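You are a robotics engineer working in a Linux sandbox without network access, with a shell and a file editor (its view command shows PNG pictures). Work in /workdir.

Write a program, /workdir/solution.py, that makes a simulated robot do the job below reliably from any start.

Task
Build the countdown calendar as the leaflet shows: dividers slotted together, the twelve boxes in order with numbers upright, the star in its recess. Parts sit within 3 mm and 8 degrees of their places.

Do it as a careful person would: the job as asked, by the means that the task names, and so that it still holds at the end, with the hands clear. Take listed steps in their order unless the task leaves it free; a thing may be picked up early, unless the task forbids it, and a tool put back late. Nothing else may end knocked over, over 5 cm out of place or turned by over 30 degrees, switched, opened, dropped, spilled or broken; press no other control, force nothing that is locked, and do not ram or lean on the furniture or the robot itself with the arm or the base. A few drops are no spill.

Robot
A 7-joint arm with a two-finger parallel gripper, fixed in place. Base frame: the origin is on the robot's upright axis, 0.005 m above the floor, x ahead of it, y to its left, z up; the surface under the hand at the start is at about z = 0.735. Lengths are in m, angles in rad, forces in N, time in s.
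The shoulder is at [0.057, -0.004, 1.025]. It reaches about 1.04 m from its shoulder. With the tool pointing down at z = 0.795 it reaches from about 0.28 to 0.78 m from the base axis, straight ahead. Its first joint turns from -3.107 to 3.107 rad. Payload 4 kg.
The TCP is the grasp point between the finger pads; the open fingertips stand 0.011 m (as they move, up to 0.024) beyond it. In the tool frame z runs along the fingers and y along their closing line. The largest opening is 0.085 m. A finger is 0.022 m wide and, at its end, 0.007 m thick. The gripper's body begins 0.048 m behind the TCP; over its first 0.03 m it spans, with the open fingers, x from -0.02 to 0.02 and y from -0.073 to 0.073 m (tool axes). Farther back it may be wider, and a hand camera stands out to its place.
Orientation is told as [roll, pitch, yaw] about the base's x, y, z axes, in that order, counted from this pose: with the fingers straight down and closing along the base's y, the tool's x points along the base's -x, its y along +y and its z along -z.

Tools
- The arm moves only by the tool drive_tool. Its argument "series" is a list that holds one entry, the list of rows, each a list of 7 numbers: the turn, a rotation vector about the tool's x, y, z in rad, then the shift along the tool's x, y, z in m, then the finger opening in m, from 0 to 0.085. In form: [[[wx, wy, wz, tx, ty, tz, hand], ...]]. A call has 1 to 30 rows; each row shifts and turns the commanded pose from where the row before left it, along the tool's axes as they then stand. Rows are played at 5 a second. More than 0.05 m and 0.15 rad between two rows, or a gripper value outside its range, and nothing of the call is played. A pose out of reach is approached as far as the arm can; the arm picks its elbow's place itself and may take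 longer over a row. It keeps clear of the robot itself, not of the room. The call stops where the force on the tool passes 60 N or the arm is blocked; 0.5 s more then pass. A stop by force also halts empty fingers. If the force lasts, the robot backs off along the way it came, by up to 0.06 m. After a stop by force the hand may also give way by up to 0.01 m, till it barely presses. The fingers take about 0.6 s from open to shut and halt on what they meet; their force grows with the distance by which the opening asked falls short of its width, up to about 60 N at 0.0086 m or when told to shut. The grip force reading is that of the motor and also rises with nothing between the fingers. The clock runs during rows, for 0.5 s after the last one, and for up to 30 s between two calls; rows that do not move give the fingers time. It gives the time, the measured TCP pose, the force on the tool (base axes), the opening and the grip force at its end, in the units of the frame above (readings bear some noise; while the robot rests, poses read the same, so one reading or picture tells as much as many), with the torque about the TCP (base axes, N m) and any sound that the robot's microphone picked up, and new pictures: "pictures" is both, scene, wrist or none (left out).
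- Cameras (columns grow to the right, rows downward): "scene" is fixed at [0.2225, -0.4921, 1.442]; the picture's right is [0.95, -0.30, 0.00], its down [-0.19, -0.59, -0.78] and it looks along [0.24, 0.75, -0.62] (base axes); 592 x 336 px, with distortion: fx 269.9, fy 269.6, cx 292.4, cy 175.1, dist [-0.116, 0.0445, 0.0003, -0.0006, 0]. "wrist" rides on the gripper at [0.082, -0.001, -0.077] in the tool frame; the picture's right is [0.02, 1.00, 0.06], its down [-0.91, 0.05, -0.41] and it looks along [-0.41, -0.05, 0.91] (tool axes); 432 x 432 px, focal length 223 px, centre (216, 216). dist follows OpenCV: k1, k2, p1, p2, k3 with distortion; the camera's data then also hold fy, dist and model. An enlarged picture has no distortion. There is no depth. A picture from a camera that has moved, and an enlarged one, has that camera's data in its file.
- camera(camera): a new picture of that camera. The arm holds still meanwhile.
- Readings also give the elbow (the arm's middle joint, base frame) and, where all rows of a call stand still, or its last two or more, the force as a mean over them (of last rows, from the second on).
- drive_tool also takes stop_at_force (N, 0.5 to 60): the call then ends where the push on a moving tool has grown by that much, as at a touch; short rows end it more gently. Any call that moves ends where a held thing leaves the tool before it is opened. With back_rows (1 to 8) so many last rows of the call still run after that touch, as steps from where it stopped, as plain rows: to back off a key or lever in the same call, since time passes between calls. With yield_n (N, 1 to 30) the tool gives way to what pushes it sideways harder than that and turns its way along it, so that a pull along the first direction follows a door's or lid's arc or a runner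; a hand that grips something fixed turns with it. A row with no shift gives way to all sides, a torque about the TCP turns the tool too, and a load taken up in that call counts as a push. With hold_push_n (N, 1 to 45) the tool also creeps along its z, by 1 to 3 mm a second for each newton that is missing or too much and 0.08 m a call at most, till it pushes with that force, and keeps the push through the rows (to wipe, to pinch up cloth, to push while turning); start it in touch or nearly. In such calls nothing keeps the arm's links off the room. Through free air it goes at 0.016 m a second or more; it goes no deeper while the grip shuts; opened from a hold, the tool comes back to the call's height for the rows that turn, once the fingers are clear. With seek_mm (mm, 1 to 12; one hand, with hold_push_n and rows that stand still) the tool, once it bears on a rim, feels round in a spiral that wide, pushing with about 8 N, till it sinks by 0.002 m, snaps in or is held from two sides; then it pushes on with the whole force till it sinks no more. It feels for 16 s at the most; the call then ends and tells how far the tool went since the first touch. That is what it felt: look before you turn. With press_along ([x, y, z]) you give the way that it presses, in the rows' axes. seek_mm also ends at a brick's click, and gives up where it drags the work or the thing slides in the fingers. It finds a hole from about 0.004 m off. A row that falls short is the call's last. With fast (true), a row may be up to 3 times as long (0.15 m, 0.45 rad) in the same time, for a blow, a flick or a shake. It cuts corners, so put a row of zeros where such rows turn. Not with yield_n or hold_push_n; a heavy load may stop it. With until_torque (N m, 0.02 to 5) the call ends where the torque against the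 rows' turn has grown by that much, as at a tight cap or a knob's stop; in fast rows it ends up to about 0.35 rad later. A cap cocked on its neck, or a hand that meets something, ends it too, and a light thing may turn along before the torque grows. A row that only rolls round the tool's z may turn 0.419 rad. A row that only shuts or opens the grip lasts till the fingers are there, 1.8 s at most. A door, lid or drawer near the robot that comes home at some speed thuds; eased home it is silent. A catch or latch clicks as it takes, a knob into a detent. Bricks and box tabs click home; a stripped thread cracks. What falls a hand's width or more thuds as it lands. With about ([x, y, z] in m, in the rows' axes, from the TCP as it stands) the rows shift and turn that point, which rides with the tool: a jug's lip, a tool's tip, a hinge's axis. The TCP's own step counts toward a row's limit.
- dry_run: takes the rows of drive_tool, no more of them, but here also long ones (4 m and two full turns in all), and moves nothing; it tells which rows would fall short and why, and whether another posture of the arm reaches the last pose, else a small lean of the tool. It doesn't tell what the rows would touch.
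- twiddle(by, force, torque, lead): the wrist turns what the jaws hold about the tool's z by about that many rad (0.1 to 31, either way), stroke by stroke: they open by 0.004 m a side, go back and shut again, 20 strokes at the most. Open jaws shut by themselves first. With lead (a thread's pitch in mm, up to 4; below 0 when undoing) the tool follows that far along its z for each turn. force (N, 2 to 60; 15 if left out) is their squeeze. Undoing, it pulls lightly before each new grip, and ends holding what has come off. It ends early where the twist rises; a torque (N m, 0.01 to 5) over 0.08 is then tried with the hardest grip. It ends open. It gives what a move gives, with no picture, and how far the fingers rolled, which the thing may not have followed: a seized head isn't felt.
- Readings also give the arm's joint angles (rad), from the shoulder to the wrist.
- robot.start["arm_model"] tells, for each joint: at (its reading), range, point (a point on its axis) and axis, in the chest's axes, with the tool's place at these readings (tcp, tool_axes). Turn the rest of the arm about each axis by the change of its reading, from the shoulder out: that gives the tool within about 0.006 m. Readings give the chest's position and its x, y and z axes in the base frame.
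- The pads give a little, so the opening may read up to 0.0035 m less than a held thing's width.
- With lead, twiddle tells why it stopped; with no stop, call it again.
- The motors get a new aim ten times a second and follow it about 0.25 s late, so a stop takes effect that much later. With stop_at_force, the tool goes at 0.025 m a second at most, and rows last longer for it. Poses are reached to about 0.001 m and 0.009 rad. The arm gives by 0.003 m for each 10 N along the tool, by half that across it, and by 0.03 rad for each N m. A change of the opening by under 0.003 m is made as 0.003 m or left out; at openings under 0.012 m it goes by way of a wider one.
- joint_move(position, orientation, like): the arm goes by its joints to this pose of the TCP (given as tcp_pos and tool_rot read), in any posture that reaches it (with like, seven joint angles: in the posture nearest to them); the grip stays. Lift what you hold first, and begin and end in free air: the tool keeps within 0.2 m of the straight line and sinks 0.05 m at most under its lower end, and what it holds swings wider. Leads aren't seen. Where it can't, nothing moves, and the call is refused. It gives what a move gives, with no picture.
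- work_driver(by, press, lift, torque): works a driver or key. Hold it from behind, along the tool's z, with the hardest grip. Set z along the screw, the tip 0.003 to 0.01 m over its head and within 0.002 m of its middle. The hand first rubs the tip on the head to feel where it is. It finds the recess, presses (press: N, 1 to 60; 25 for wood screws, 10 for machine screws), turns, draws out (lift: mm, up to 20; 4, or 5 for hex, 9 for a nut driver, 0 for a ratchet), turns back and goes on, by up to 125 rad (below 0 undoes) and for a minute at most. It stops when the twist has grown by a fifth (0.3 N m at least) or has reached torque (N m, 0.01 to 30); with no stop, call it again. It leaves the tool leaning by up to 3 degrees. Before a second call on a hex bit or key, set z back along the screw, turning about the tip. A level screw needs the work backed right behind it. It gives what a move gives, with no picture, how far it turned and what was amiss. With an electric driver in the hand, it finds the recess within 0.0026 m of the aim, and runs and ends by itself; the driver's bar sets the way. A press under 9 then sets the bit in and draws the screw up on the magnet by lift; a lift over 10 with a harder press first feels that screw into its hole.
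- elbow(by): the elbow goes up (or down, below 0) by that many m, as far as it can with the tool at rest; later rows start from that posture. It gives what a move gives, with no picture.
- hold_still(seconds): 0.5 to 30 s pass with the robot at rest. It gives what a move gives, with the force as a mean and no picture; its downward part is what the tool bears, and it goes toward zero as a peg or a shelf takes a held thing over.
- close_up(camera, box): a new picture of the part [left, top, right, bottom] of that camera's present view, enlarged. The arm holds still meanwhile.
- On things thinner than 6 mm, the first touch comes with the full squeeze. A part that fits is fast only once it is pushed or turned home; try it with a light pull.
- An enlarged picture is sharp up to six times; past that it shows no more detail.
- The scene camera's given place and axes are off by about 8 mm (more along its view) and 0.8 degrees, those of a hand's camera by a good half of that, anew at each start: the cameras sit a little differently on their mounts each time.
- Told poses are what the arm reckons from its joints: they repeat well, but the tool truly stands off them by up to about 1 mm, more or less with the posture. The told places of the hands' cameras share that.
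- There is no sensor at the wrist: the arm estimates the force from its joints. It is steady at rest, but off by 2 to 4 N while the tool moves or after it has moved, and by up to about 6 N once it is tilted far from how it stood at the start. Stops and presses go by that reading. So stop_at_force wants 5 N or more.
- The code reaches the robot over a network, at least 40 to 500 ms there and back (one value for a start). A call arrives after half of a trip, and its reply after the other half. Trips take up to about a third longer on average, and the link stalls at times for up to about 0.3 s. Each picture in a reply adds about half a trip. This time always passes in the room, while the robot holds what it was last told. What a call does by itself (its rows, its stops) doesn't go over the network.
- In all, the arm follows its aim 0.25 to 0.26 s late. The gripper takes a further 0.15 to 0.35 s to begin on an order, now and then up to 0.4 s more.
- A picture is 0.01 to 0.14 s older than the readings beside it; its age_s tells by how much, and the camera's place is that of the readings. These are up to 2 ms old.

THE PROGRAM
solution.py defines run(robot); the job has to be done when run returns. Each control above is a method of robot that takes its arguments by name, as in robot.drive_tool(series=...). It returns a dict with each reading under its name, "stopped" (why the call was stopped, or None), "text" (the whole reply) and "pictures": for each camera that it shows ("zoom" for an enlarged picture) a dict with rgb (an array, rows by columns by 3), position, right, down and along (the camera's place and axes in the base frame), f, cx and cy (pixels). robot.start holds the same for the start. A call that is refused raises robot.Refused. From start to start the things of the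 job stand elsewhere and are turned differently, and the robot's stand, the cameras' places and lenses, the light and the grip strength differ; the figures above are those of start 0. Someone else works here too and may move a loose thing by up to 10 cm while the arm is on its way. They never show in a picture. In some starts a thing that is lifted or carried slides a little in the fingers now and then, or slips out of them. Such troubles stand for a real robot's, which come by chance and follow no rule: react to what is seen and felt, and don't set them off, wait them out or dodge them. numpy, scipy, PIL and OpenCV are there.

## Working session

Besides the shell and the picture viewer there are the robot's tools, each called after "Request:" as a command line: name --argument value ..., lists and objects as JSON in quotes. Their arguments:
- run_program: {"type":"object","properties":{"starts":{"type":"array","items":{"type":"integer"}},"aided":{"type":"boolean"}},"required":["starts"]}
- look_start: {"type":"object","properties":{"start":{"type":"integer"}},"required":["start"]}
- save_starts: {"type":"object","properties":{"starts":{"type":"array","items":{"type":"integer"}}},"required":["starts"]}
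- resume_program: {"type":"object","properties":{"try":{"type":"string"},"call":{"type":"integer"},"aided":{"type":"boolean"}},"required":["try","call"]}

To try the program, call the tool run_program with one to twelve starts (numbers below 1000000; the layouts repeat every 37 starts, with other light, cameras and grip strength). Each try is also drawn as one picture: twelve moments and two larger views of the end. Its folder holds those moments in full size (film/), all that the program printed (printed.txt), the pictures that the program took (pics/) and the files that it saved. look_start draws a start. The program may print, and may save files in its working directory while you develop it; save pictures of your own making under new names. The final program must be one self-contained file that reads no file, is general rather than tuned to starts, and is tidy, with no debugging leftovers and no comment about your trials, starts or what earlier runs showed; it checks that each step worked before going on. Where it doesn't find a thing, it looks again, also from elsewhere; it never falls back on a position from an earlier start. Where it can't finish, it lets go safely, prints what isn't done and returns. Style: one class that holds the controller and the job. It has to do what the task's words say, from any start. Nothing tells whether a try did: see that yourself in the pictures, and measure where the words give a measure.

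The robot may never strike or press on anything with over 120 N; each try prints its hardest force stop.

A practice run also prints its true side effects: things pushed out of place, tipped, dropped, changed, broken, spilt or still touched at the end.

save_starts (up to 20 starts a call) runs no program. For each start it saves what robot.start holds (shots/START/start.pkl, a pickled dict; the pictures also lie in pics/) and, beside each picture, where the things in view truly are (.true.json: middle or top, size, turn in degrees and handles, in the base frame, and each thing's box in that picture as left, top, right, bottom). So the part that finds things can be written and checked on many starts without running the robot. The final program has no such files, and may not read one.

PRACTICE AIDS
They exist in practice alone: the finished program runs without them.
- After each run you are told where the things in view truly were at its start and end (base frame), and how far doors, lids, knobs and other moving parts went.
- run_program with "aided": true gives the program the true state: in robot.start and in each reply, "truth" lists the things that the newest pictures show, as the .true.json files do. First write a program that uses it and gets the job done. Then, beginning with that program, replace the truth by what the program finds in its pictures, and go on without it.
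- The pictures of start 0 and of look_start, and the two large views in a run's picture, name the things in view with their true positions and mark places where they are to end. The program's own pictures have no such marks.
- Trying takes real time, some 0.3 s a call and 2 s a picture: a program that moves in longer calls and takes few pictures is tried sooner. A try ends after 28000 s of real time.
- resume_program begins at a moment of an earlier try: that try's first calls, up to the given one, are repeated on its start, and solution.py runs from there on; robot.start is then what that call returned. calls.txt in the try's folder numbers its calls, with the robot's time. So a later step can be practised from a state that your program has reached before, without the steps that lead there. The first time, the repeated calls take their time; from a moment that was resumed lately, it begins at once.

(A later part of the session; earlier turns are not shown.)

```bash
cd /workdir && wc -l src/*.py && cat src/a_head.py src/b_geometry.py
```

```text
  130 src/a_head.py
  199 src/b_geometry.py
  159 src/c_vision.py
  238 src/d_parts.py
  235 src/e_control.py
  251 src/f_find.py
  439 src/g_job.py
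 1651 total
"""Builds the countdown calendar: long dividers, short dividers, boxes 1 to 12, star.

Poses are 4 x 4 matrices in the base frame. Every part's own frame lies in the middle of
its top face, with z up. Sizes are those of a kit of scale 1; the scale is measured.
"""
from collections import namedtuple
from contextlib import suppress
from functools import cache
from itertools import combinations, product
from types import SimpleNamespace

import cv2
import numpy as np
from numpy.lib.stride_tricks import sliding_window_view
from scipy.ndimage import gaussian_filter1d, median_filter, minimum_filter
from scipy.optimize import least_squares
from scipy.spatial.transform import Rotation

MM = 0.001
UP = np.array([0.0, 0.0, 1.0])

# The robot.
DOWN = np.diag([-1.0, 1.0, -1.0, 1.0])
SHOULDER = np.array([0.06, 0.0, 1.025])
WRIST = 0.3095
EASY_REACH = 0.72
FULL_REACH = 0.726
UTMOST_REACH = 0.731
OPEN = 0.085
TABLE_GUESS = 0.74
# The outermost points of the camera, the knuckles and the wrist, in the tool's axes.
HAND = np.array([*product([0.1], [-0.045, 0.045], [-0.075]),
                 *product([-0.02, 0.02], [-0.07, 0.07], [-0.05]),
                 *product([-0.047, 0.047], [-0.047, 0.047], [-0.12])])

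# The kit. The tray's x runs along its rows and its y towards the gable.
PITCH = 44 * MM
TRAY_INNER = (86.7 * MM, 64.7 * MM)
TRAY_OUTER = (95.7 * MM, 73.7 * MM)
TRAY_APEX = 139.8 * MM
TRAY_HEIGHT = 34 * MM
RECESS_Y = 100.7 * MM
RECESS_RADII = (23.6 * MM, 13.5 * MM)
RECESS_DEPTH = 5 * MM
STAR_RADII = (22 * MM, 12.5 * MM)
STAR_HEIGHT = 18 * MM
BOX_HALF = 19.78 * MM
BOX_ROUNDING = 0.982
BOX_HEIGHT = 42 * MM
KNOB_RADIUS = 10.95 * MM
KNOB_HEIGHT = 12 * MM
DIVIDER_LENGTH = {"long": 180 * MM, "short": 136 * MM}
DIVIDER_SLOTS = {"long": (-PITCH, 0.0, PITCH), "short": (-PITCH / 2, PITCH / 2)}
SLOT_WIDTH = 3.6 * MM
SLOT_MOUTH = 6.3 * MM
DIVIDER_HEIGHT = 30 * MM
DIVIDER_THICKNESS = 3 * MM
MAT_THICKNESS = 6 * MM
HOLDER_HEIGHT = 9.5 * MM

# For each kind of part: its height, how deep it sits in the tray, how many turns of it look
# alike, how wide it is between the fingers, how far they reach down its sides and by how much
# they squeeze it. The boxes are light cartons, which a hard grip would crush.
Kind = namedtuple("Kind", "height sunk symmetry width bite squeeze")
KINDS = {
    "long": Kind(DIVIDER_HEIGHT, DIVIDER_HEIGHT, 2, DIVIDER_THICKNESS, 17 * MM, 3 * MM),
    "short": Kind(DIVIDER_HEIGHT, DIVIDER_HEIGHT, 2, DIVIDER_THICKNESS, 17 * MM, 3 * MM),
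    "box": Kind(BOX_HEIGHT, BOX_HEIGHT - KNOB_HEIGHT, 1, 2 * KNOB_RADIUS, 9.7 * MM, 3 * MM),
    "star": Kind(STAR_HEIGHT, RECESS_DEPTH, 5, 39.2 * MM, 10.5 * MM, 4 * MM),
}
# A divider that lies flat is taken by its long edges and laid on the gable, with its top edge
# overhanging the cells. One with room under an edge is scooped up by that edge, with a hand
# that leans far enough to get a finger under it.
FLAT = Kind(DIVIDER_THICKNESS, 0.0, 1, DIVIDER_HEIGHT, DIVIDER_THICKNESS, 5 * MM)
SCOOP = Kind(DIVIDER_HEIGHT, 0.0, 2, DIVIDER_THICKNESS, 8.5 * MM, 3 * MM)
OVERHANG = 9.5 * MM
SCOOP_LEAN = 0.87

# The numbers on the knobs, a character to the millimetre, from bare to full ink.
INK = ".-+o#"
NUMBERS = """
......--++....... ......-----...... ......-----...... ........---......
......-o##-...... .....+o-.o#+..... .....+o--oo+..... .......-o#o......
.......o##-...... ....-##-.+#o-.... ....-#o-.o#o..... .......-o#o......
.......o#o-...... .....o#-.+##-.... ....-oo-.o#o..... ......--o#o......
.......o##-...... .....--..o#o..... .....--.-oo-..... ......-.o#o......
.......o##-...... ........-oo-..... .......-+o-...... .....-..o#o......
.......o#o-...... ........+o-...... ........-oo+..... .....-..o#o......
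.......o##-...... .......++...-.... .........+##-.... ....-...o#o.-....
.......o##-...... ......+-...--.... ....-oo..+##+.... ....----o#o--....
.......o##-...... .....+oooooo-.... ....-#o-.+##-.... ........o#o--....
.......o##-...... .....o######-.... ....-o+..+#+..... ........o#o......
......--++-...... .....+++++++..... .....----+-...... .......-+++-.....
................. ................. ................. .................
.....-------..... .....-------..... .....-------..... .....-------.....
....---------.... ....---------.... ....---------.... ....---------....

.....---......... .......----...... .....-------..... ......-----......
.....+##ooo+..... ......+o-.+o-.... .....+######-.... .....+o+.+o+.....
.....-+o###-..... .....+#+..o#+.... .....+#ooooo-.... ....-##-.+##-....
.....-..--+...... ....-##+..oo-.... .....+-...-+..... ....+##-.-##-....
.....-........... ....+##-.-+-..... ..........+-..... ....-o#-.+#o-....
.....---+o+...... ....+##+-+oo-.... .........++...... .....-o+-+o-.....
.........o#+..... ....+##-.-##+.... ........+o....... .....+o+-+o+.....
.........o##-.... ....+##-..o#o.... .......-o+....... ....+#o-.-##+....
....-oo-.o##-.... ....+##-..o#o.... ......-oo-....... ....o#o..-o#o....
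....-#o-.o#o..... ....-##-.-##+.... ......+#o........ ....+#o-.-##+....
....-o+.-oo-..... .....+#+.-oo-.... ......+#o........ ....-oo-.-oo-....
.....----+-...... ......-----...... .......++........ .....-+---+-.....
................. ................. ................. .................
.....-------..... .....-------..... .....-------..... .....-------.....
....---------.... ....---------.... ....---------.... ....---------....

......-----...... ..-+-.....----... ...--+-...--+-... ..--+-...-----...
.....+o+.+o+..... .-o#o...-o+.-o+.. ...-o#o...+##+... ..-o#o..-o-.+#+..
....+##-.-##-.... ..o#o..-o#-..o#+. ....o#o...+##+... ..-##o..o#+.-##-.
....o##-.-##+.... ..o#o..+##-..+#o- ....o#o...+##+... ...o#o..+#+.-##-.
....o##-.-##o.... ..o#o..+##-..+##- ....o#o...+##+... ..-o#o...-..+#o-.
....+##-.-##o.... ..o#o..o##-..+##+ ....o#o...+##+... ..-o#o......oo-..
....-o#-.+##o.... ..o#o..o##-..+##+ ....o#o...+##+... ..-o#o.....+o-...
.....-++--##+.... ..o#o..+##-..+##- ....o#o...+##+... ..-##o....-+...-.
....-o+..-##-.... ..o#o..+##-..+##- ....o#o...+##+... ..-o#o...--...-+.
....+#o..+#o..... ..o#o..-o#-..+#o. ....o#o...-##+... ..-##o..+oooooo+.
....-#+..oo-..... ..o#o...+o+..oo-. ...-o#o...+##+... ..-##o..o######+.
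.....----+-...... .-+++-...------.. ...-+++-.--++-... ..-+++-.-++++++-.
................. ................. ................. .................
.....-------..... .....-------..... .....-------..... .....-------.....
....---------.... ....---------.... ....---------.... ....---------....
"""


# ---------------------------------------------------------------- geometry

def shift(x, y, z):
    pose = np.eye(4)
    pose[:3, 3] = x, y, z
    return pose


def turn(x, y, z):
    pose = np.eye(4)
    pose[:3, :3] = cv2.Rodrigues(np.array([x, y, z], float))[0]
    return pose


def level(point, yaw):
    return shift(*point) @ turn(0, 0, yaw)


def raised(pose, height):
    return shift(0, 0, height) @ pose


def turned_about(pose, point, rotvec):
    return shift(*point) @ turn(*rotvec) @ shift(*-np.asarray(point)) @ pose


def inverse(pose):
    return np.linalg.inv(pose)


def place(pose, points):
    return np.asarray(points, float) @ pose[:3, :3].T + pose[:3, 3]


def origin(pose):
    return pose[:3, 3].copy()


def rotvec(pose):
    return Rotation.from_matrix(pose[:3, :3]).as_rotvec()


def norm(vector):
    return np.linalg.norm(vector, axis=-1)


def unit(vector):
    return vector / np.maximum(norm(vector), 1e-12)[..., None]


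def wrap(angle, period=2 * np.pi):
    return (angle + period / 2) % period - period / 2


def tilt_of(pose):
    """The level rotation vector that takes the vertical to the pose's z."""
    return unit(np.cross(UP, pose[:3, 2])) * np.arccos(np.clip(pose[2, 2], -1, 1))


def tipped(pose):
    return pose[2, 2] < 0.95


def on_face(pose):
    """Whether a divider in that pose lies or leans on one of its faces."""
    return abs(pose[2, 1]) > 0.3


def yaw_of(pose):
    flat = turn(*-tilt_of(pose)) @ pose
    return np.arctan2(flat[1, 0], flat[0, 0])


def wrist_of(tool):
    """The wrist's centre, from the shoulder."""
    return place(tool, [0, 0, -WRIST]) - SHOULDER


def bearing(vector):
    return np.arctan2(vector[1], vector[0])


def twist_of(tool):
    """About how far the last joint stands from the middle of its range."""
    return wrap(yaw_of(tool @ DOWN) - bearing(wrist_of(tool)) + np.pi)


def leaned(tool, pivot, reach=EASY_REACH):
    """The tool pose, leaned about the pivot no more than the arm's reach demands."""
    axis = unit(np.cross(wrist_of(tool), UP))
    for angle in np.arange(0, 0.9, 0.01):
        pose = turned_about(tool, pivot, axis * angle)
        if norm(wrist_of(pose)) <= reach:
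            break
    return pose


def drawn_in(tool):
    """The tool pose, shifted towards the shoulder no more than the arm's reach demands."""
    wrist = wrist_of(tool)
    return shift(*unit(wrist) * min(0, UTMOST_REACH - norm(wrist))) @ tool


def sideways(yaw, point, twist=0.0):
    """Of this yaw of the hand and its opposite, the one nearer to that twist at a point."""
    middle = bearing(point - SHOULDER) - np.pi + twist
    return middle + wrap(yaw - middle, np.pi)


def fingertip(gap):
    """How far the fingertips stand beyond the TCP; they swing on links of 57 mm."""
    return np.sqrt(0.057 ** 2 - (gap / 2 - 0.006) ** 2) - 0.033


# ---------------------------------------------------------------- shapes
# A shape is a list of flat outlines, each running anticlockwise round its face.

def rectangle(half_x, half_y, z=0.0):
    return np.array([[-half_x, -half_y, z], [half_x, -half_y, z],
                     [half_x, half_y, z], [-half_x, half_y, z]])


def ring(radii, corners):
    angle = np.pi / 2 + np.arange(corners) * 2 * np.pi / corners
    radius = np.resize(radii, corners)
    return np.stack([radius * np.cos(angle), radius * np.sin(angle), 0 * angle], 1)


def prism(top, height):
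    foot = top - UP * height
    sides = [np.array([top[i], top[i - 1], foot[i - 1], foot[i]]) for i in range(len(top))]
    return [top, foot[::-1], *sides]


def tray_outlines():
    """The rim's outline, then its two holes."""
    house = np.insert(rectangle(*TRAY_OUTER), 3, [0, TRAY_APEX, 0], axis=0)
    return [house, rectangle(*TRAY_INNER)[::-1], ring(RECESS_RADII, 10)[::-1] + [0, RECESS_Y, 0]]


def outlines(kind):
    if kind == "tray":
        return tray_outlines()
    if kind == "star":
        return prism(ring(STAR_RADII, 10), STAR_HEIGHT)[:2]
    if kind == "box":
        lid = rectangle(BOX_HALF, BOX_HALF, -KNOB_HEIGHT)
        return [ring(KNOB_RADIUS, 36), *prism(lid, BOX_HEIGHT - KNOB_HEIGHT)]
    half = DIVIDER_LENGTH[kind] / 2
    mouths = [slot + side * SLOT_MOUTH / 2
              for slot in DIVIDER_SLOTS[kind] for side in (-1, 1) if kind == "long"]
    tops = [rectangle((b - a) / 2, DIVIDER_THICKNESS / 2) + [(a + b) / 2, 0, 0]
            for a, b in np.reshape([-half, *mouths, half], (-1, 2))]
    return tops + prism(rectangle(half, DIVIDER_THICKNESS / 2), DIVIDER_HEIGHT)[1:]


def slotted_faces(kind):
    """The two faces of a divider; a long one is slotted from above, a short one from below."""
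    half, rise = DIVIDER_LENGTH[kind] / 2, DIVIDER_HEIGHT / 2
    flank = np.array([(SLOT_MOUTH / 2, rise), (SLOT_WIDTH / 2, rise - 3 * MM), (SLOT_WIDTH / 2, 0)])
    slot = np.vstack([flank, flank[::-1] * [-1, 1]])
    profile = np.vstack([rectangle(half, rise)[[3, 0, 1, 2], :2],
                         *(slot + [x, 0] for x in DIVIDER_SLOTS[kind][::-1])])
    x, z = profile.T if kind == "long" else -profile.T
    face = np.stack([x, 0 * x - DIVIDER_THICKNESS / 2, z - rise], 1)
    return [face, face[::-1] * [1, -1, 1]]


def edge_model(kind, scale, fallen=False):
    """Points along a shape's edges, each with its edge's direction and a point on its face.

    The model of a fallen part has only its faces of one colour, and stresses their short edges.
    """
    spacing = {"tray": 4 * MM, "star": 2 * MM}.get(kind, 3 * MM)
    shape, rows = outlines(kind), []
    if fallen and kind != "star":
        shape = shape[1:] if kind == "box" else slotted_faces(kind)
    for face, corners in enumerate(shape):
        following = np.roll(corners, -1, axis=0)
        normal = unit(np.cross(corners, following).sum(0))
        if kind == "tray":
            face, normal = 0, UP
        for a, b in zip(corners, following):
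            count = max(1, int(np.sqrt(norm(b - a) / MM) if fallen else norm(b - a) / spacing - 1))
            inward = np.cross(normal, unit(b - a))
            inward *= min(3.5 * MM, np.ptp(corners @ inward) / 2)
            if kind == "box" and a[2] != b[2]:
                a, b = np.array([a, b]) * [BOX_ROUNDING, BOX_ROUNDING, 1]
            for share in np.arange(1, count + 1) / (count + 1):
                point = (a + (b - a) * share) * scale
                rows.append([*point, *point + inward, *unit(b - a), *normal, face])
    points, inside, along, normals, faces = np.split(np.array(rows), [3, 6, 9, 12], axis=1)
    return SimpleNamespace(points=points, inside=inside, along=along, normals=normals,
                           faces=faces[:, 0].astype(int))


def subset(model, keep):
    return SimpleNamespace(**{name: values[keep] for name, values in vars(model).items()})
```

```bash
cd /workdir && cat src/e_control.py src/f_find.py
```

```text
class CalendarBuilder:
    """The controller and the job."""

    def __init__(self, robot):
        self.robot = robot
        self.read(robot.start)
        self.aim = self.tool
        self.gap = OPEN
        self.mount = inverse(self.tool) @ self.told_camera(robot.start["pictures"]["wrist"])
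        self.mount_error = np.eye(4)
        self.scale = 0.96
        self.tray = None
        self.mat = None
        self.models = {}
        self.bodies = {}
        self.steps = self.leaflet()
        self.loose = []
        self.placed = {}
        self.held = None
        self.slip = None
        self.misses = np.zeros((0, 4, 4))
        self.random = np.random.default_rng(0)

    # ------------------------------------------------------------ moving

    def read(self, reply):
        self.reading = reply
        rotation = Rotation.from_euler("xyz", reply["tool_rot"]).as_rotvec()
        self.tool = shift(*reply["tcp_pos"]) @ turn(*rotation) @ DOWN

    def play(self, poses, **options):
        """Drives through the poses, one to a row. False if the arm was stopped."""
        for first in range(0, len(poses), 30):
            rows = []
            for pose in poses[first:first + 30]:
                step = inverse(self.aim) @ pose
                row = np.round([*rotvec(step), *origin(step), self.gap], 4)
                self.aim = self.aim @ shift(*row[3:6]) @ turn(*row[:3])
                rows.append(row.tolist())
            self.read(self.robot.drive_tool(series=[rows], **options))
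            stopped = self.reading["stopped"] or ""
            if stopped:
                self.aim = self.tool
            if self.held and (self.reading["finger_gap"] < self.held.least_gap
                              or "left the tool" in stopped):
                row = np.argmin([norm(origin(pose) - origin(self.tool)) for pose in poses])
                self.held, self.slip = None, origin(poses[max(0, row - 1)] @ self.held.pose)
                raise RuntimeError("it slipped out of the fingers")
            if stopped:
                return False
        return True

    def line(self, start, goal, step=0.045):
        """Poses from start to goal; the hand turns the way that its last joint allows."""
        a, b = start @ DOWN, goal @ DOWN
        joint = twist_of(start)
        if start is self.aim:
            joint = self.reading["joint angles"][6]
        swing = wrap(bearing(wrist_of(goal)) - bearing(wrist_of(start)))
        wanted = twist_of(goal) - joint + swing
        spin = wanted + wrap(yaw_of(b) - yaw_of(a) - wanted)
        if self.held:
            first, last = (tilt_of(turn(0, 0, -yaw_of(end)) @ end) for end in (a, b))
        else:
            first, last = tilt_of(a), tilt_of(b)
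        way = origin(b) - origin(a)
        count = int(max(norm(way) / step, (abs(spin) + norm(last - first)) / 0.145)) + 1
        poses = []
        for share in np.arange(1, count + 1) / count:
            lean, yaw = turn(*first + (last - first) * share), turn(0, 0, yaw_of(a) + spin * share)
            attitude = yaw @ lean if self.held else lean @ yaw
            poses.append(drawn_in(shift(*origin(a) + way * share) @ attitude @ DOWN))
        return poses

    def move(self, *goals, step=0.045):
        """Moves through free air by way of the goals and comes to rest. False if hindered."""
        poses = [self.aim]
        for goal in goals:
            poses += self.line(poses[-1], goal, step)
        if not self.play(poses[1:] + poses[-1:]):
            return False
        miss = inverse(self.aim) @ self.tool
        if norm(origin(miss)) > 5 * MM or norm(rotvec(miss)) > 0.04:
            self.aim = self.tool
            return False
        self.aim = self.aim @ shift(*origin(miss) * 0.4) @ turn(*rotvec(miss) * 0.1)
        return True

    def ease(self, goal, force=8, step=4 * MM):
        """Moves slowly down to the goal, or until it touches, and rests without pressing."""
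        self.play(self.line(self.aim, goal, step) + [drawn_in(goal)], stop_at_force=force)
        lag = self.tool[2, 3] - self.aim[2, 3]
        if lag > 0.8 * MM:
            self.play([raised(self.aim, lag)] * 2)

    def travel(self, goal, *then):
        """Goes to the goal over everything that stands on the table, and on from there."""
        safe = TABLE_GUESS + 0.2 if self.tray is None else self.tray[2, 3] + 0.078
        for _ in range(3):
            over = [raised(pose, safe - pose[2, 3])
                    for pose in (self.aim, goal) if pose[2, 3] < safe - 7 * MM]
            if self.move(*[leaned(pose, origin(pose), FULL_REACH) for pose in over], goal, *then):
                return
            log("SHORT", p6(inverse(self.tray) @ goal @ DOWN), p6(inverse(self.tray) @ self.tool @ DOWN), self.reading["joint angles"])  #DEV
        raise RuntimeError("the arm doesn't get to where it should")

    def grip(self, gap):
        """Opens or shuts the fingers and gives the opening that they reach."""
        self.gap = float(np.clip(gap, 0, OPEN))
        if not self.play([self.aim] * 2, stop_at_force=35):
            self.play([self.aim] * 2, stop_at_force=35)
        return self.reading["finger_gap"]

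    # ------------------------------------------------------------ looking

    @staticmethod
    def told_camera(picture):
        camera = shift(*picture["position"])
        axes = np.stack([picture["right"], picture["down"], picture["along"]], 1)
        camera[:3, :3] = Rotation.from_matrix(axes).as_matrix()
        return camera

    def view_of(self, picture, on_hand=True):
        told = self.told_camera(picture)
        view = SimpleNamespace(
            rgb=np.asarray(picture["rgb"], np.float32), f=picture["f"], told=told, camera=told,
            centre=np.array([picture["cx"], picture["cy"]]), tool=told @ inverse(self.mount),
            fingers=np.zeros(picture["rgb"].shape[:2], np.uint8))
        if on_hand:
            view.camera = told @ self.mount_error
            pad = self.reading["finger_gap"] / 2
            tip = fingertip(2 * pad)
            blocks = [(0.0115, pad - 0.0004, pad + 0.0075, tip + 0.0007, tip - 0.04),
                      (0.009, pad, pad + 0.015, tip - 0.003, tip - 0.04),
                      (0.016, pad - 0.001, pad + 0.034, tip - 0.035, tip - 0.055),
                      (0.021, 0.0, 0.075, -0.046, -0.06)]
            for half, inner, outer, low, high in blocks:
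                for side in (-1, 1):
                    corners = [[x, side * y, z] for x in (-half, half)
                               for y in (inner, outer) for z in (low, high)]
                    hide(view, place(view.tool, corners))
        return view

    def picture(self, points=None, margin=0.0):
        """A view from the hand's camera: all of it, or enlarged round the points."""
        lens = self.robot.start["pictures"]["wrist"]
        size = np.array(lens["rgb"].shape[1::-1])
        if points is not None:
            seen = place(inverse(self.tool @ self.mount @ self.mount_error), np.atleast_2d(points))
            zoom = lens["f"] / np.maximum(seen[:, 2:], 0.02)
            centre = [lens["cx"], lens["cy"]]
            low = np.clip(((seen[:, :2] - margin) * zoom + centre).min(0), 0, size)
            high = np.clip(((seen[:, :2] + margin) * zoom + centre).max(0), 0, size)
            side = int(max(*(high - low), size.min() / 6))
            if side < 0.95 * size.min():
                left, top = np.clip((low + high - side) / 2, 0, size - side).astype(int).tolist()
                reply = self.robot.close_up(camera="wrist", box=[left, top, left + side, top + side])
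                return self.view_of(reply["pictures"]["zoom"])
        return self.view_of(self.robot.camera(camera="wrist")["pictures"]["wrist"])

    def viewpoint(self, point, distance, twist, tilt=0.0):
        """A tool pose that has the point that far under the camera, tilted across the arm."""
        outward = unit((point - SHOULDER) * [1, 1, 0])
        tool = turn(*outward * tilt) @ turn(0, 0, bearing(outward) - np.pi + twist) @ DOWN
        target = origin(self.mount) + [-0.075, 0, distance]
        return leaned(shift(*point) @ tool @ shift(*-target), point)

    def look_down(self, point, distance, yaw):
        """Takes the camera over a point, with the hand open and turned to that yaw."""
        self.gap = OPEN
        self.travel(self.viewpoint(point, distance, wrap(yaw - bearing(point - SHOULDER) + np.pi)))

    # ------------------------------------------------------------ the tray

    def sight_tray(self, view, guess, yaws):
        likeness, pose = spot_tray(view, origin(guess), 0.25, yaws, self.scale)
        if likeness < 0.3:
            return None
        slack = [0.01, 0.01, 0.02, 0.01, 0.01, 0.1]
        found = fit([view], edge_model("tray", self.scale), pose, slack, 8 * MM)
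        found = fit([view], edge_model("tray", self.scale), found.pose, slack, 4 * MM)
        return found if found.score > 0.55 else None

    def first_views(self):
        """Views in which to seek the tray: those at hand, then a sweep over the table."""
        yield self.view_of(self.robot.start["pictures"]["wrist"])
        height, width = self.robot.start["pictures"]["scene"]["rgb"].shape[:2]
        reply = self.robot.close_up(camera="scene", box=[0, 0, width, height])
        yield self.view_of(reply["pictures"]["zoom"], on_hand=False)
        ahead = bearing(origin(self.tool))
        for angle in ahead + np.array([0, 0.5, 1, 0, -0.5, -1]):
            point = np.array([0.55 * np.cos(angle), 0.55 * np.sin(angle), TABLE_GUESS])
            self.travel(self.viewpoint(point, 0.4, np.pi / 2))
            yield self.picture()

    def find_tray(self):
        yaws = np.radians(np.arange(0, 360, 6))
        for view in self.first_views():
            likeness, guess = spot_tray(view, origin(self.tool), 0.7, yaws[::2], self.scale)
            if likeness > 0.35:
                self.travel(self.viewpoint(origin(guess), 0.36, np.pi / 2))
                found = self.sight_tray(self.picture(origin(guess), 0.18), guess, yaws)
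                if found:
                    return found
        raise RuntimeError("the tray is nowhere to be seen")

    def calibrate(self):
        """Measures the tray's pose, the kit's scale and how the camera truly sits on the hand."""
        sights = [self.find_tray()]
        guess = level(origin(sights[0].pose), yaw_of(sights[0].pose))
        corners = place(guess, tray_outlines()[0])
        for twist, tilt in ((2.1, 0), (1.57, -0.45), (1.2, 0.5), (0, 0), (-1.2, -0.5), (-2.0, 0)):
            self.travel(self.viewpoint(corners.mean(0), 0.24, twist, tilt))
            sights.append(self.sight_tray(self.picture(corners, 0.02), guess, [yaw_of(guess)]))
        found = [sight.edges[0] for sight in sights if sight]
        if len(found) < 5:
            raise RuntimeError("the tray can't be measured")
        model = edge_model("tray", 1.0)

        def errors(x):
            points = place(level(x[:3], x[3]), model.points * x[4])
            error = shift(*x[5:8]) @ turn(*x[8:])
            misses = [edge_errors(edges, points, edges.view.told @ error) for edges in found]
            return np.concatenate([*misses, x[5:] * 100])

        x = [*origin(guess), yaw_of(guess), self.scale, 0, 0, 0, 0, 0, 0]
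        x = least_squares(errors, x, x_scale=MM).x
        x = least_squares(errors, x, loss="soft_l1", f_scale=0.7, x_scale=MM).x
        self.tray, self.scale = level(x[:3], x[3]), x[4]
        self.mount_error = shift(*x[5:8]) @ turn(*x[8:])
        self.mat = x[2] - TRAY_HEIGHT * self.scale
        log("calib", x, [s and round(s.score, 2) for s in sights], np.median(abs(errors(x))))  #DEV
        self.models = {kind: edge_model(kind, self.scale) for kind in ("tray", *KINDS)}
        self.bodies = {kind: edge_model(kind, self.scale, fallen=True) for kind in KINDS}

    def check_tray(self):
        """Measures the tray's pose anew from where the hand stands."""
        view = self.picture(place(self.tray, self.models["tray"].points), 0.01)
        hide(view, place(view.tool @ self.held.pose, self.models[self.held.part.kind].points))
        slack = [MM, MM, 0.3 * MM, 0.001, 0.001, 0.01]
        found = fit([view], self.models["tray"], self.tray, slack, 3 * MM)
        log("tray", found.score, len(found.met), p6(inverse(self.tray) @ found.pose))  #DEV
        if found.score > 0.5:
            self.tray = level([*found.pose[:2, 3], self.tray[2, 3]], yaw_of(found.pose))

    # ------------------------------------------------------------ finding the parts

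    def over_tray(self, points):
        """Which of the points lie over the tray, or beside its gable."""
        x, y, _ = place(inverse(self.tray), points).T / self.scale
        return (abs(x) < TRAY_OUTER[0]) & (y > -TRAY_OUTER[1]) & (y < TRAY_APEX)

    def buried(self, points):
        """Whether a body with these points would stick in the table or in the tray's wood."""
        x, y, z = np.moveaxis(place(inverse(self.tray), points), -1, 0) / self.scale
        roof = 0.57 * abs(x) + 0.82 * (y - TRAY_APEX)
        outside = np.max([abs(x) - TRAY_OUTER[0], -y - TRAY_OUTER[1], roof], 0)
        cells = np.min([TRAY_INNER[0] - abs(x), TRAY_INNER[1] - abs(y), z + DIVIDER_HEIGHT], 0)
        clear = np.minimum(np.max([outside, cells, z], 0), z + TRAY_HEIGHT + MAT_THICKNESS)
        return np.minimum(clear, 0).mean(-1) < -2 * MM

    def points_of(self, part):
        return place(part.pose, self.models[part.kind].points)

    def model_at(self, kind, pose):
        """The edges of a part; of one that stands sunk in the tray, only those of its top."""
        model = self.models[kind]
        x, y, z = place(inverse(self.tray), origin(pose)) / self.scale
        sunk = abs(x) < TRAY_INNER[0] and abs(y) < TRAY_INNER[1] and z < KINDS[kind].height - 0.02
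        return subset(model, model.normals[:, 2] > 0.9) if sunk and not tipped(pose) else model

    def measure(self, kind, views, guess):
        """The part that the views show at about that pose, or None."""
        model, number = self.model_at(kind, guess), 0
        points, glimpses = place(guess, model.points), views
        views = [view for view in glimpses if shown(view, project(view, points)).mean() > 0.55]
        if not views:
            return None
        if kind == "box":
            found = fit(views, model, guess, [0.002, 0.002, 0.004, 0.1, 0.1, 0.1], 4 * MM)
            likeness, number, pose = read_number(views[0], found.pose, self.scale)
            score = (likeness + 3 * found.score) / 4 * (likeness > (0.75 if tipped(pose) else 0.88))
        elif kind == "star":
            found = fit(views, model, guess, [0.002, 0.002, 0.004, 0.05, 0.05, 0.1], 4 * MM)
            pose, score = found.pose, found.score ** 2
        elif on_face(guess):
            found = fit(views, self.bodies[kind], guess, [MM, MM, MM, 0.05, 0.02, 0.02], 1.5 * MM)
            pose, score = found.pose, np.sqrt(found.score)
        else:
            slack = [0.002, 0.001, 0.002, 0.01, 0.02, 0.02]
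            found = fit(views, model, guess, slack, 2 * MM)
            ends = find_ends(glimpses, found.pose, DIVIDER_LENGTH[kind] * self.scale, 12 * MM, 3)
            found = fit(views, model, ends.pose, slack, 2 * MM)
            pose, score = found.pose, np.cbrt(ends.score * found.score ** 2)
        if score < 0.52 or self.buried(place(pose, model.points)):
            return None
        top = place(pose, model.inside[(model.normals[:, 2] > 0.9) & (model.faces >= (kind == "box"))])
        return SimpleNamespace(kind=kind, number=number, pose=self.rested(kind, pose), score=score,
                               colour=np.median(colours_at(views, top), 0), views=views)

    def rested(self, kind, pose):
        """The pose, set level on the tray, the mat or the table if it seems to stand on one."""
        foot = pose[2, 3] - KINDS[kind].height * self.scale
        for ground in (self.tray[2, 3], self.mat, self.mat - MAT_THICKNESS):
            if abs(foot - ground) < 2 * MM and pose[2, 2] > np.cos(0.03):
                return raised(level(origin(pose), yaw_of(pose)), ground - foot)
        return pose

    def spot_blocks(self, kind, views, planes, half):
        """The boxes or stars whose tops lie in the planes, within half of their middles."""
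        spotter = spot_boxes if kind == "box" else spot_star
        parts = [self.measure(kind, [view], one.pose) for view, plane in product(views, planes)
                 for one in spotter(view, plane, half, self.scale) if one.score > 0.75]
        return best_apart(filter(None, parts), 25 * MM)

    def spot_standing(self, views, planes, half, spotter=spot_dividers):
        """The dividers whose top edges lie in the planes, within half of their middles."""
        lengths = {kind: length * self.scale for kind, length in DIVIDER_LENGTH.items()}
        sightings = [one for plane in planes
                     for one in spotter(views, plane, half, lengths["short"])]
        parts, slack = [], [0.002, 0.001, 0.001, 0.01, 0.01, 0.02]
        for _, guess in best_apart(sightings, -1)[:30]:
            if any(on_divider(guess, other) for other in parts):
                continue
            line = fit(views, self.model_at("short", guess), guess, slack, 2 * MM).pose
            ends = {kind: find_ends(views, line, lengths[kind], 0.075, 15) for kind in lengths}
            part = best_of(self.measure(kind, views, end.pose)
                           for kind, end in ends.items() if end.score > 0.5)
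            if part and not any(on_divider(part.pose, other) for other in parts):
                parts.append(part)
        return parts

    def planes(self, kind, x, y, grounds):
        """The planes of the tops of such parts, if they stand so high over the mat."""
        top = (KINDS[kind].height - TRAY_HEIGHT) * self.scale
        return [self.tray @ shift(x, y, top + ground) for ground in grounds]

    def stand_over(self, x, y):
        """Takes the camera over a spot, given in the tray's axes."""
        point = place(self.tray, [x, y, 0])
        point[:2] *= max(1.0, 0.4 / norm(point[:2]))
        self.look_down(point, 0.3, yaw_of(self.tray))

    def others(self):
        """All parts but the one that is being worked on."""
        return self.loose + list(self.placed.values())

    def is_new(self, part):
        if part.kind in DIVIDER_LENGTH:
            return not any(on_divider(part.pose, other) for other in self.others())
        return not any(alike(part, other) for other in self.others())

    def survey(self, aside=0.0, back=0.0):
        """Looks over the whole table and adds the parts that aren't listed yet."""
        columns = aside + 0.2 * np.arange(-2, 3)
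        stations = [(x, -0.06, (-0.11, 0.09)) for x in columns]
        stations += [(x, 0.16, (0.08,)) for x in columns[::-1]]
        views, parts = [], []
        for x, y, rows in stations:
            self.stand_over(x, y + back)
            for row in np.add(rows, back):
                views.append(self.picture(place(self.tray, rectangle(0.14, 0.12) + [x, row, 0])))
                for kind in ("box", "star"):
                    planes = self.planes(kind, x, row, (0, 0.03))
                    parts += self.spot_blocks(kind, views[-1:], planes, 0.17)
        parts = best_apart(parts, 25 * MM)
        parts += self.spot_standing(views, self.planes("short", 0, 0, (0, -MAT_THICKNESS)), 0.4)
        for part in best_apart(parts, 0):
            listed, needed = (sum(alike(part, other) for other in group)
                              for group in (self.others(), self.steps))
            if listed < needed and self.is_new(part):
                self.loose.append(part)
                log("loose", part.kind, part.number, part.score, p6(inverse(self.tray) @ part.pose))  #DEV

    def spot_tipped(self, lost, views, low, high, taken):
        """Sightings of a part at any tilt, with its middle between two corners of a block.

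        Its middle keeps away from the taken points.
        """
        def possible(bodies):
            return (norm(bodies.mean(1)[:, None] - taken) > 10 * MM).all(1) & ~self.buried(bodies)

        centres = self.random.uniform(low, high, (30000, 3))
        return spot_fallen(views, self.bodies[lost.kind], lost.colour, centres, possible, self.random)

    def starts(self, wanted, views, guess):
        """Poses near the guess from which to measure a part, the likeliest first."""
        if wanted.kind not in DIVIDER_LENGTH:
            spotter = spot_boxes if wanted.kind == "box" else spot_star
            tops = [one.pose for one in spotter(views[0], guess, 10 * MM, self.scale)] + [guess]
            tilts = [(0, 0, 0), *ring(0.3, 6), *ring(0.6, 12)]
            return [top @ turn(*tilt) for tilt in tilts for top in tops]
        if on_face(guess):
            middle = place(guess, [0, 0, -DIVIDER_HEIGHT / 2])
            best = self.spot_tipped(wanted, views, middle - 0.02, middle + 0.02, np.zeros((0, 3)))[0]
            log("rate", best.score)  #DEV
            return [best.pose] * int(best.score > 0.48)
        steps = [(0, 0, 0), (0, -2, 0), (0, 2, 0), (0, 0, -6), (0, 0, 6), (0, 0, 12)]
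        return [guess @ shift(*np.multiply(step, MM)) for step in steps]

    def look_at(self, wanted, guess, yaw=None):
        """The wanted part, seen from close by, if it is near the guess; else None.

        Dividers, and parts that don't stand upright, are looked at from two sides.
        """
        kind, divider = wanted.kind, wanted.kind in DIVIDER_LENGTH
        points = place(guess, self.models[kind].points)
        if yaw is None or tipped(guess):
            yaw = sideways(bearing(guess[:3, 0] if divider else tilt_of(guess)), origin(guess))
        across = place(turn(0, 0, yaw), [0, 0.065, 0])
        across *= np.copysign(1, across @ guess[:3, 2])
        views, parts = [], []
        for side in (1, -1) if divider or tipped(guess) else (0,):
            self.look_down(origin(guess) + side * across, 0.175 if side else 0.145, yaw)
            views.append(self.picture(points, 15 * MM))
        for start in self.starts(wanted, views, guess):
            part = self.measure(kind, views, start)
            if part and part.score > 0.6 and alike(part, wanted) and self.is_new(part):
                parts.append(part)
                if part.score > 0.9:
                    break
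        part = best_of(parts)
        log("look", kind, part and (part.number, round(float(part.score), 2), p6(inverse(guess) @ part.pose).round(1), p6(inverse(self.tray) @ part.pose).round(1)))  #DEV
        if part and tipped(part.pose) and not tipped(guess):
            return self.look_at(wanted, part.pose)
        return part

    def guesses(self, lost, views, point):
        """Poses in which the views may show the lost part near a point: upright ones first."""
        kind = lost.kind
        x, y, _ = place(inverse(self.tray), point)
        if kind in DIVIDER_LENGTH:
            grounds = (0, -MAT_THICKNESS, TRAY_HEIGHT * self.scale)
            parts = self.spot_standing(views, self.planes(kind, x, y, grounds), 0.12)
            parts += self.spot_standing(views, self.planes(kind, x, y, [0.025]), 0.12, spot_sloping)
        else:
            parts = self.spot_blocks(kind, views, self.planes(kind, x, y, (0, 0.018, 0.036)), 0.13)
        yield from (part.pose for part in best_apart(parts, 2 * MM)
                    if alike(part, lost) and self.is_new(part) and part.score > 0.68)
        taken = np.reshape([self.points_of(other).mean(0) for other in self.others()], (-1, 3))
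        low, high = np.array([[-0.11, -0.11, -0.006], [0.11, 0.11, 0.07]]) + [*point[:2], self.mat]
        for _ in range(3):
            score, pose = self.spot_tipped(lost, views, low, high, taken)[0]
            log("fallen", score, p6(inverse(self.tray) @ pose))  #DEV
            if score < 0.3:
                return
            taken = np.vstack([taken, place(pose, self.bodies[kind].points).mean(0)])
            depth = (KINDS[kind].height + (kind == "box") * KNOB_HEIGHT) * self.scale
            ways = [pose, pose @ shift(0, 0, -depth) @ turn(0, np.pi, 0)]
            lowest = -0.4 if kind == "box" else 0
            yield from (way for way in sorted(ways, key=lambda way: -way[2, 2]) if way[2, 2] >= lowest)

    def search(self, lost, point):
        """Looks round a point from three sides for a part that was moved or has fallen."""
        x, y, _ = place(inverse(self.tray), point)
        half = 0.18 if lost.kind in DIVIDER_LENGTH else 0.13
        views = []
        for aside, back in ((0.04, -0.11), (-0.07, 0), (0.04, 0.11)):
            self.stand_over(x + aside, y + back)
            views.append(self.picture(place(self.tray, rectangle(half, 0.12) + [x, y, 0])))
        looks = (self.look_at(lost, guess) for guess in self.guesses(lost, views, point))
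        return next(filter(None, looks), None)

    def unlist(self, wanted):
        """Takes such a part off the list of loose ones: the nearest that stands, or the topmost."""
        def order(part):
            middle = self.points_of(part).mean(0)
            return (1, -middle[2]) if tipped(part.pose) else (0, norm(middle - SHOULDER))

        part = min((part for part in self.loose if alike(part, wanted)), key=order, default=None)
        self.loose = [other for other in self.loose if other is not part]
        return part

    def looks_for(self, part, target):
        """What each look finds, from where the part fell or was last seen to the whole table."""
        point, self.slip = self.slip, None
        if point is not None:
            yield self.search(part, point)
        yield self.look_at(part, part.pose, yaw_of(self.plan_grasp(part, target)[0] @ DOWN))
        if point is None:
            point = origin(part.pose)
            yield self.search(part, point)
        table = place(self.tray, [*product(0.15 * np.arange(-2, 3), (-0.15, 0.07), [0])])
        for spot in [*point + ring(0.1, 4), *sorted(table, key=lambda spot: norm(spot - point))]:
            yield self.search(part, spot)
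```

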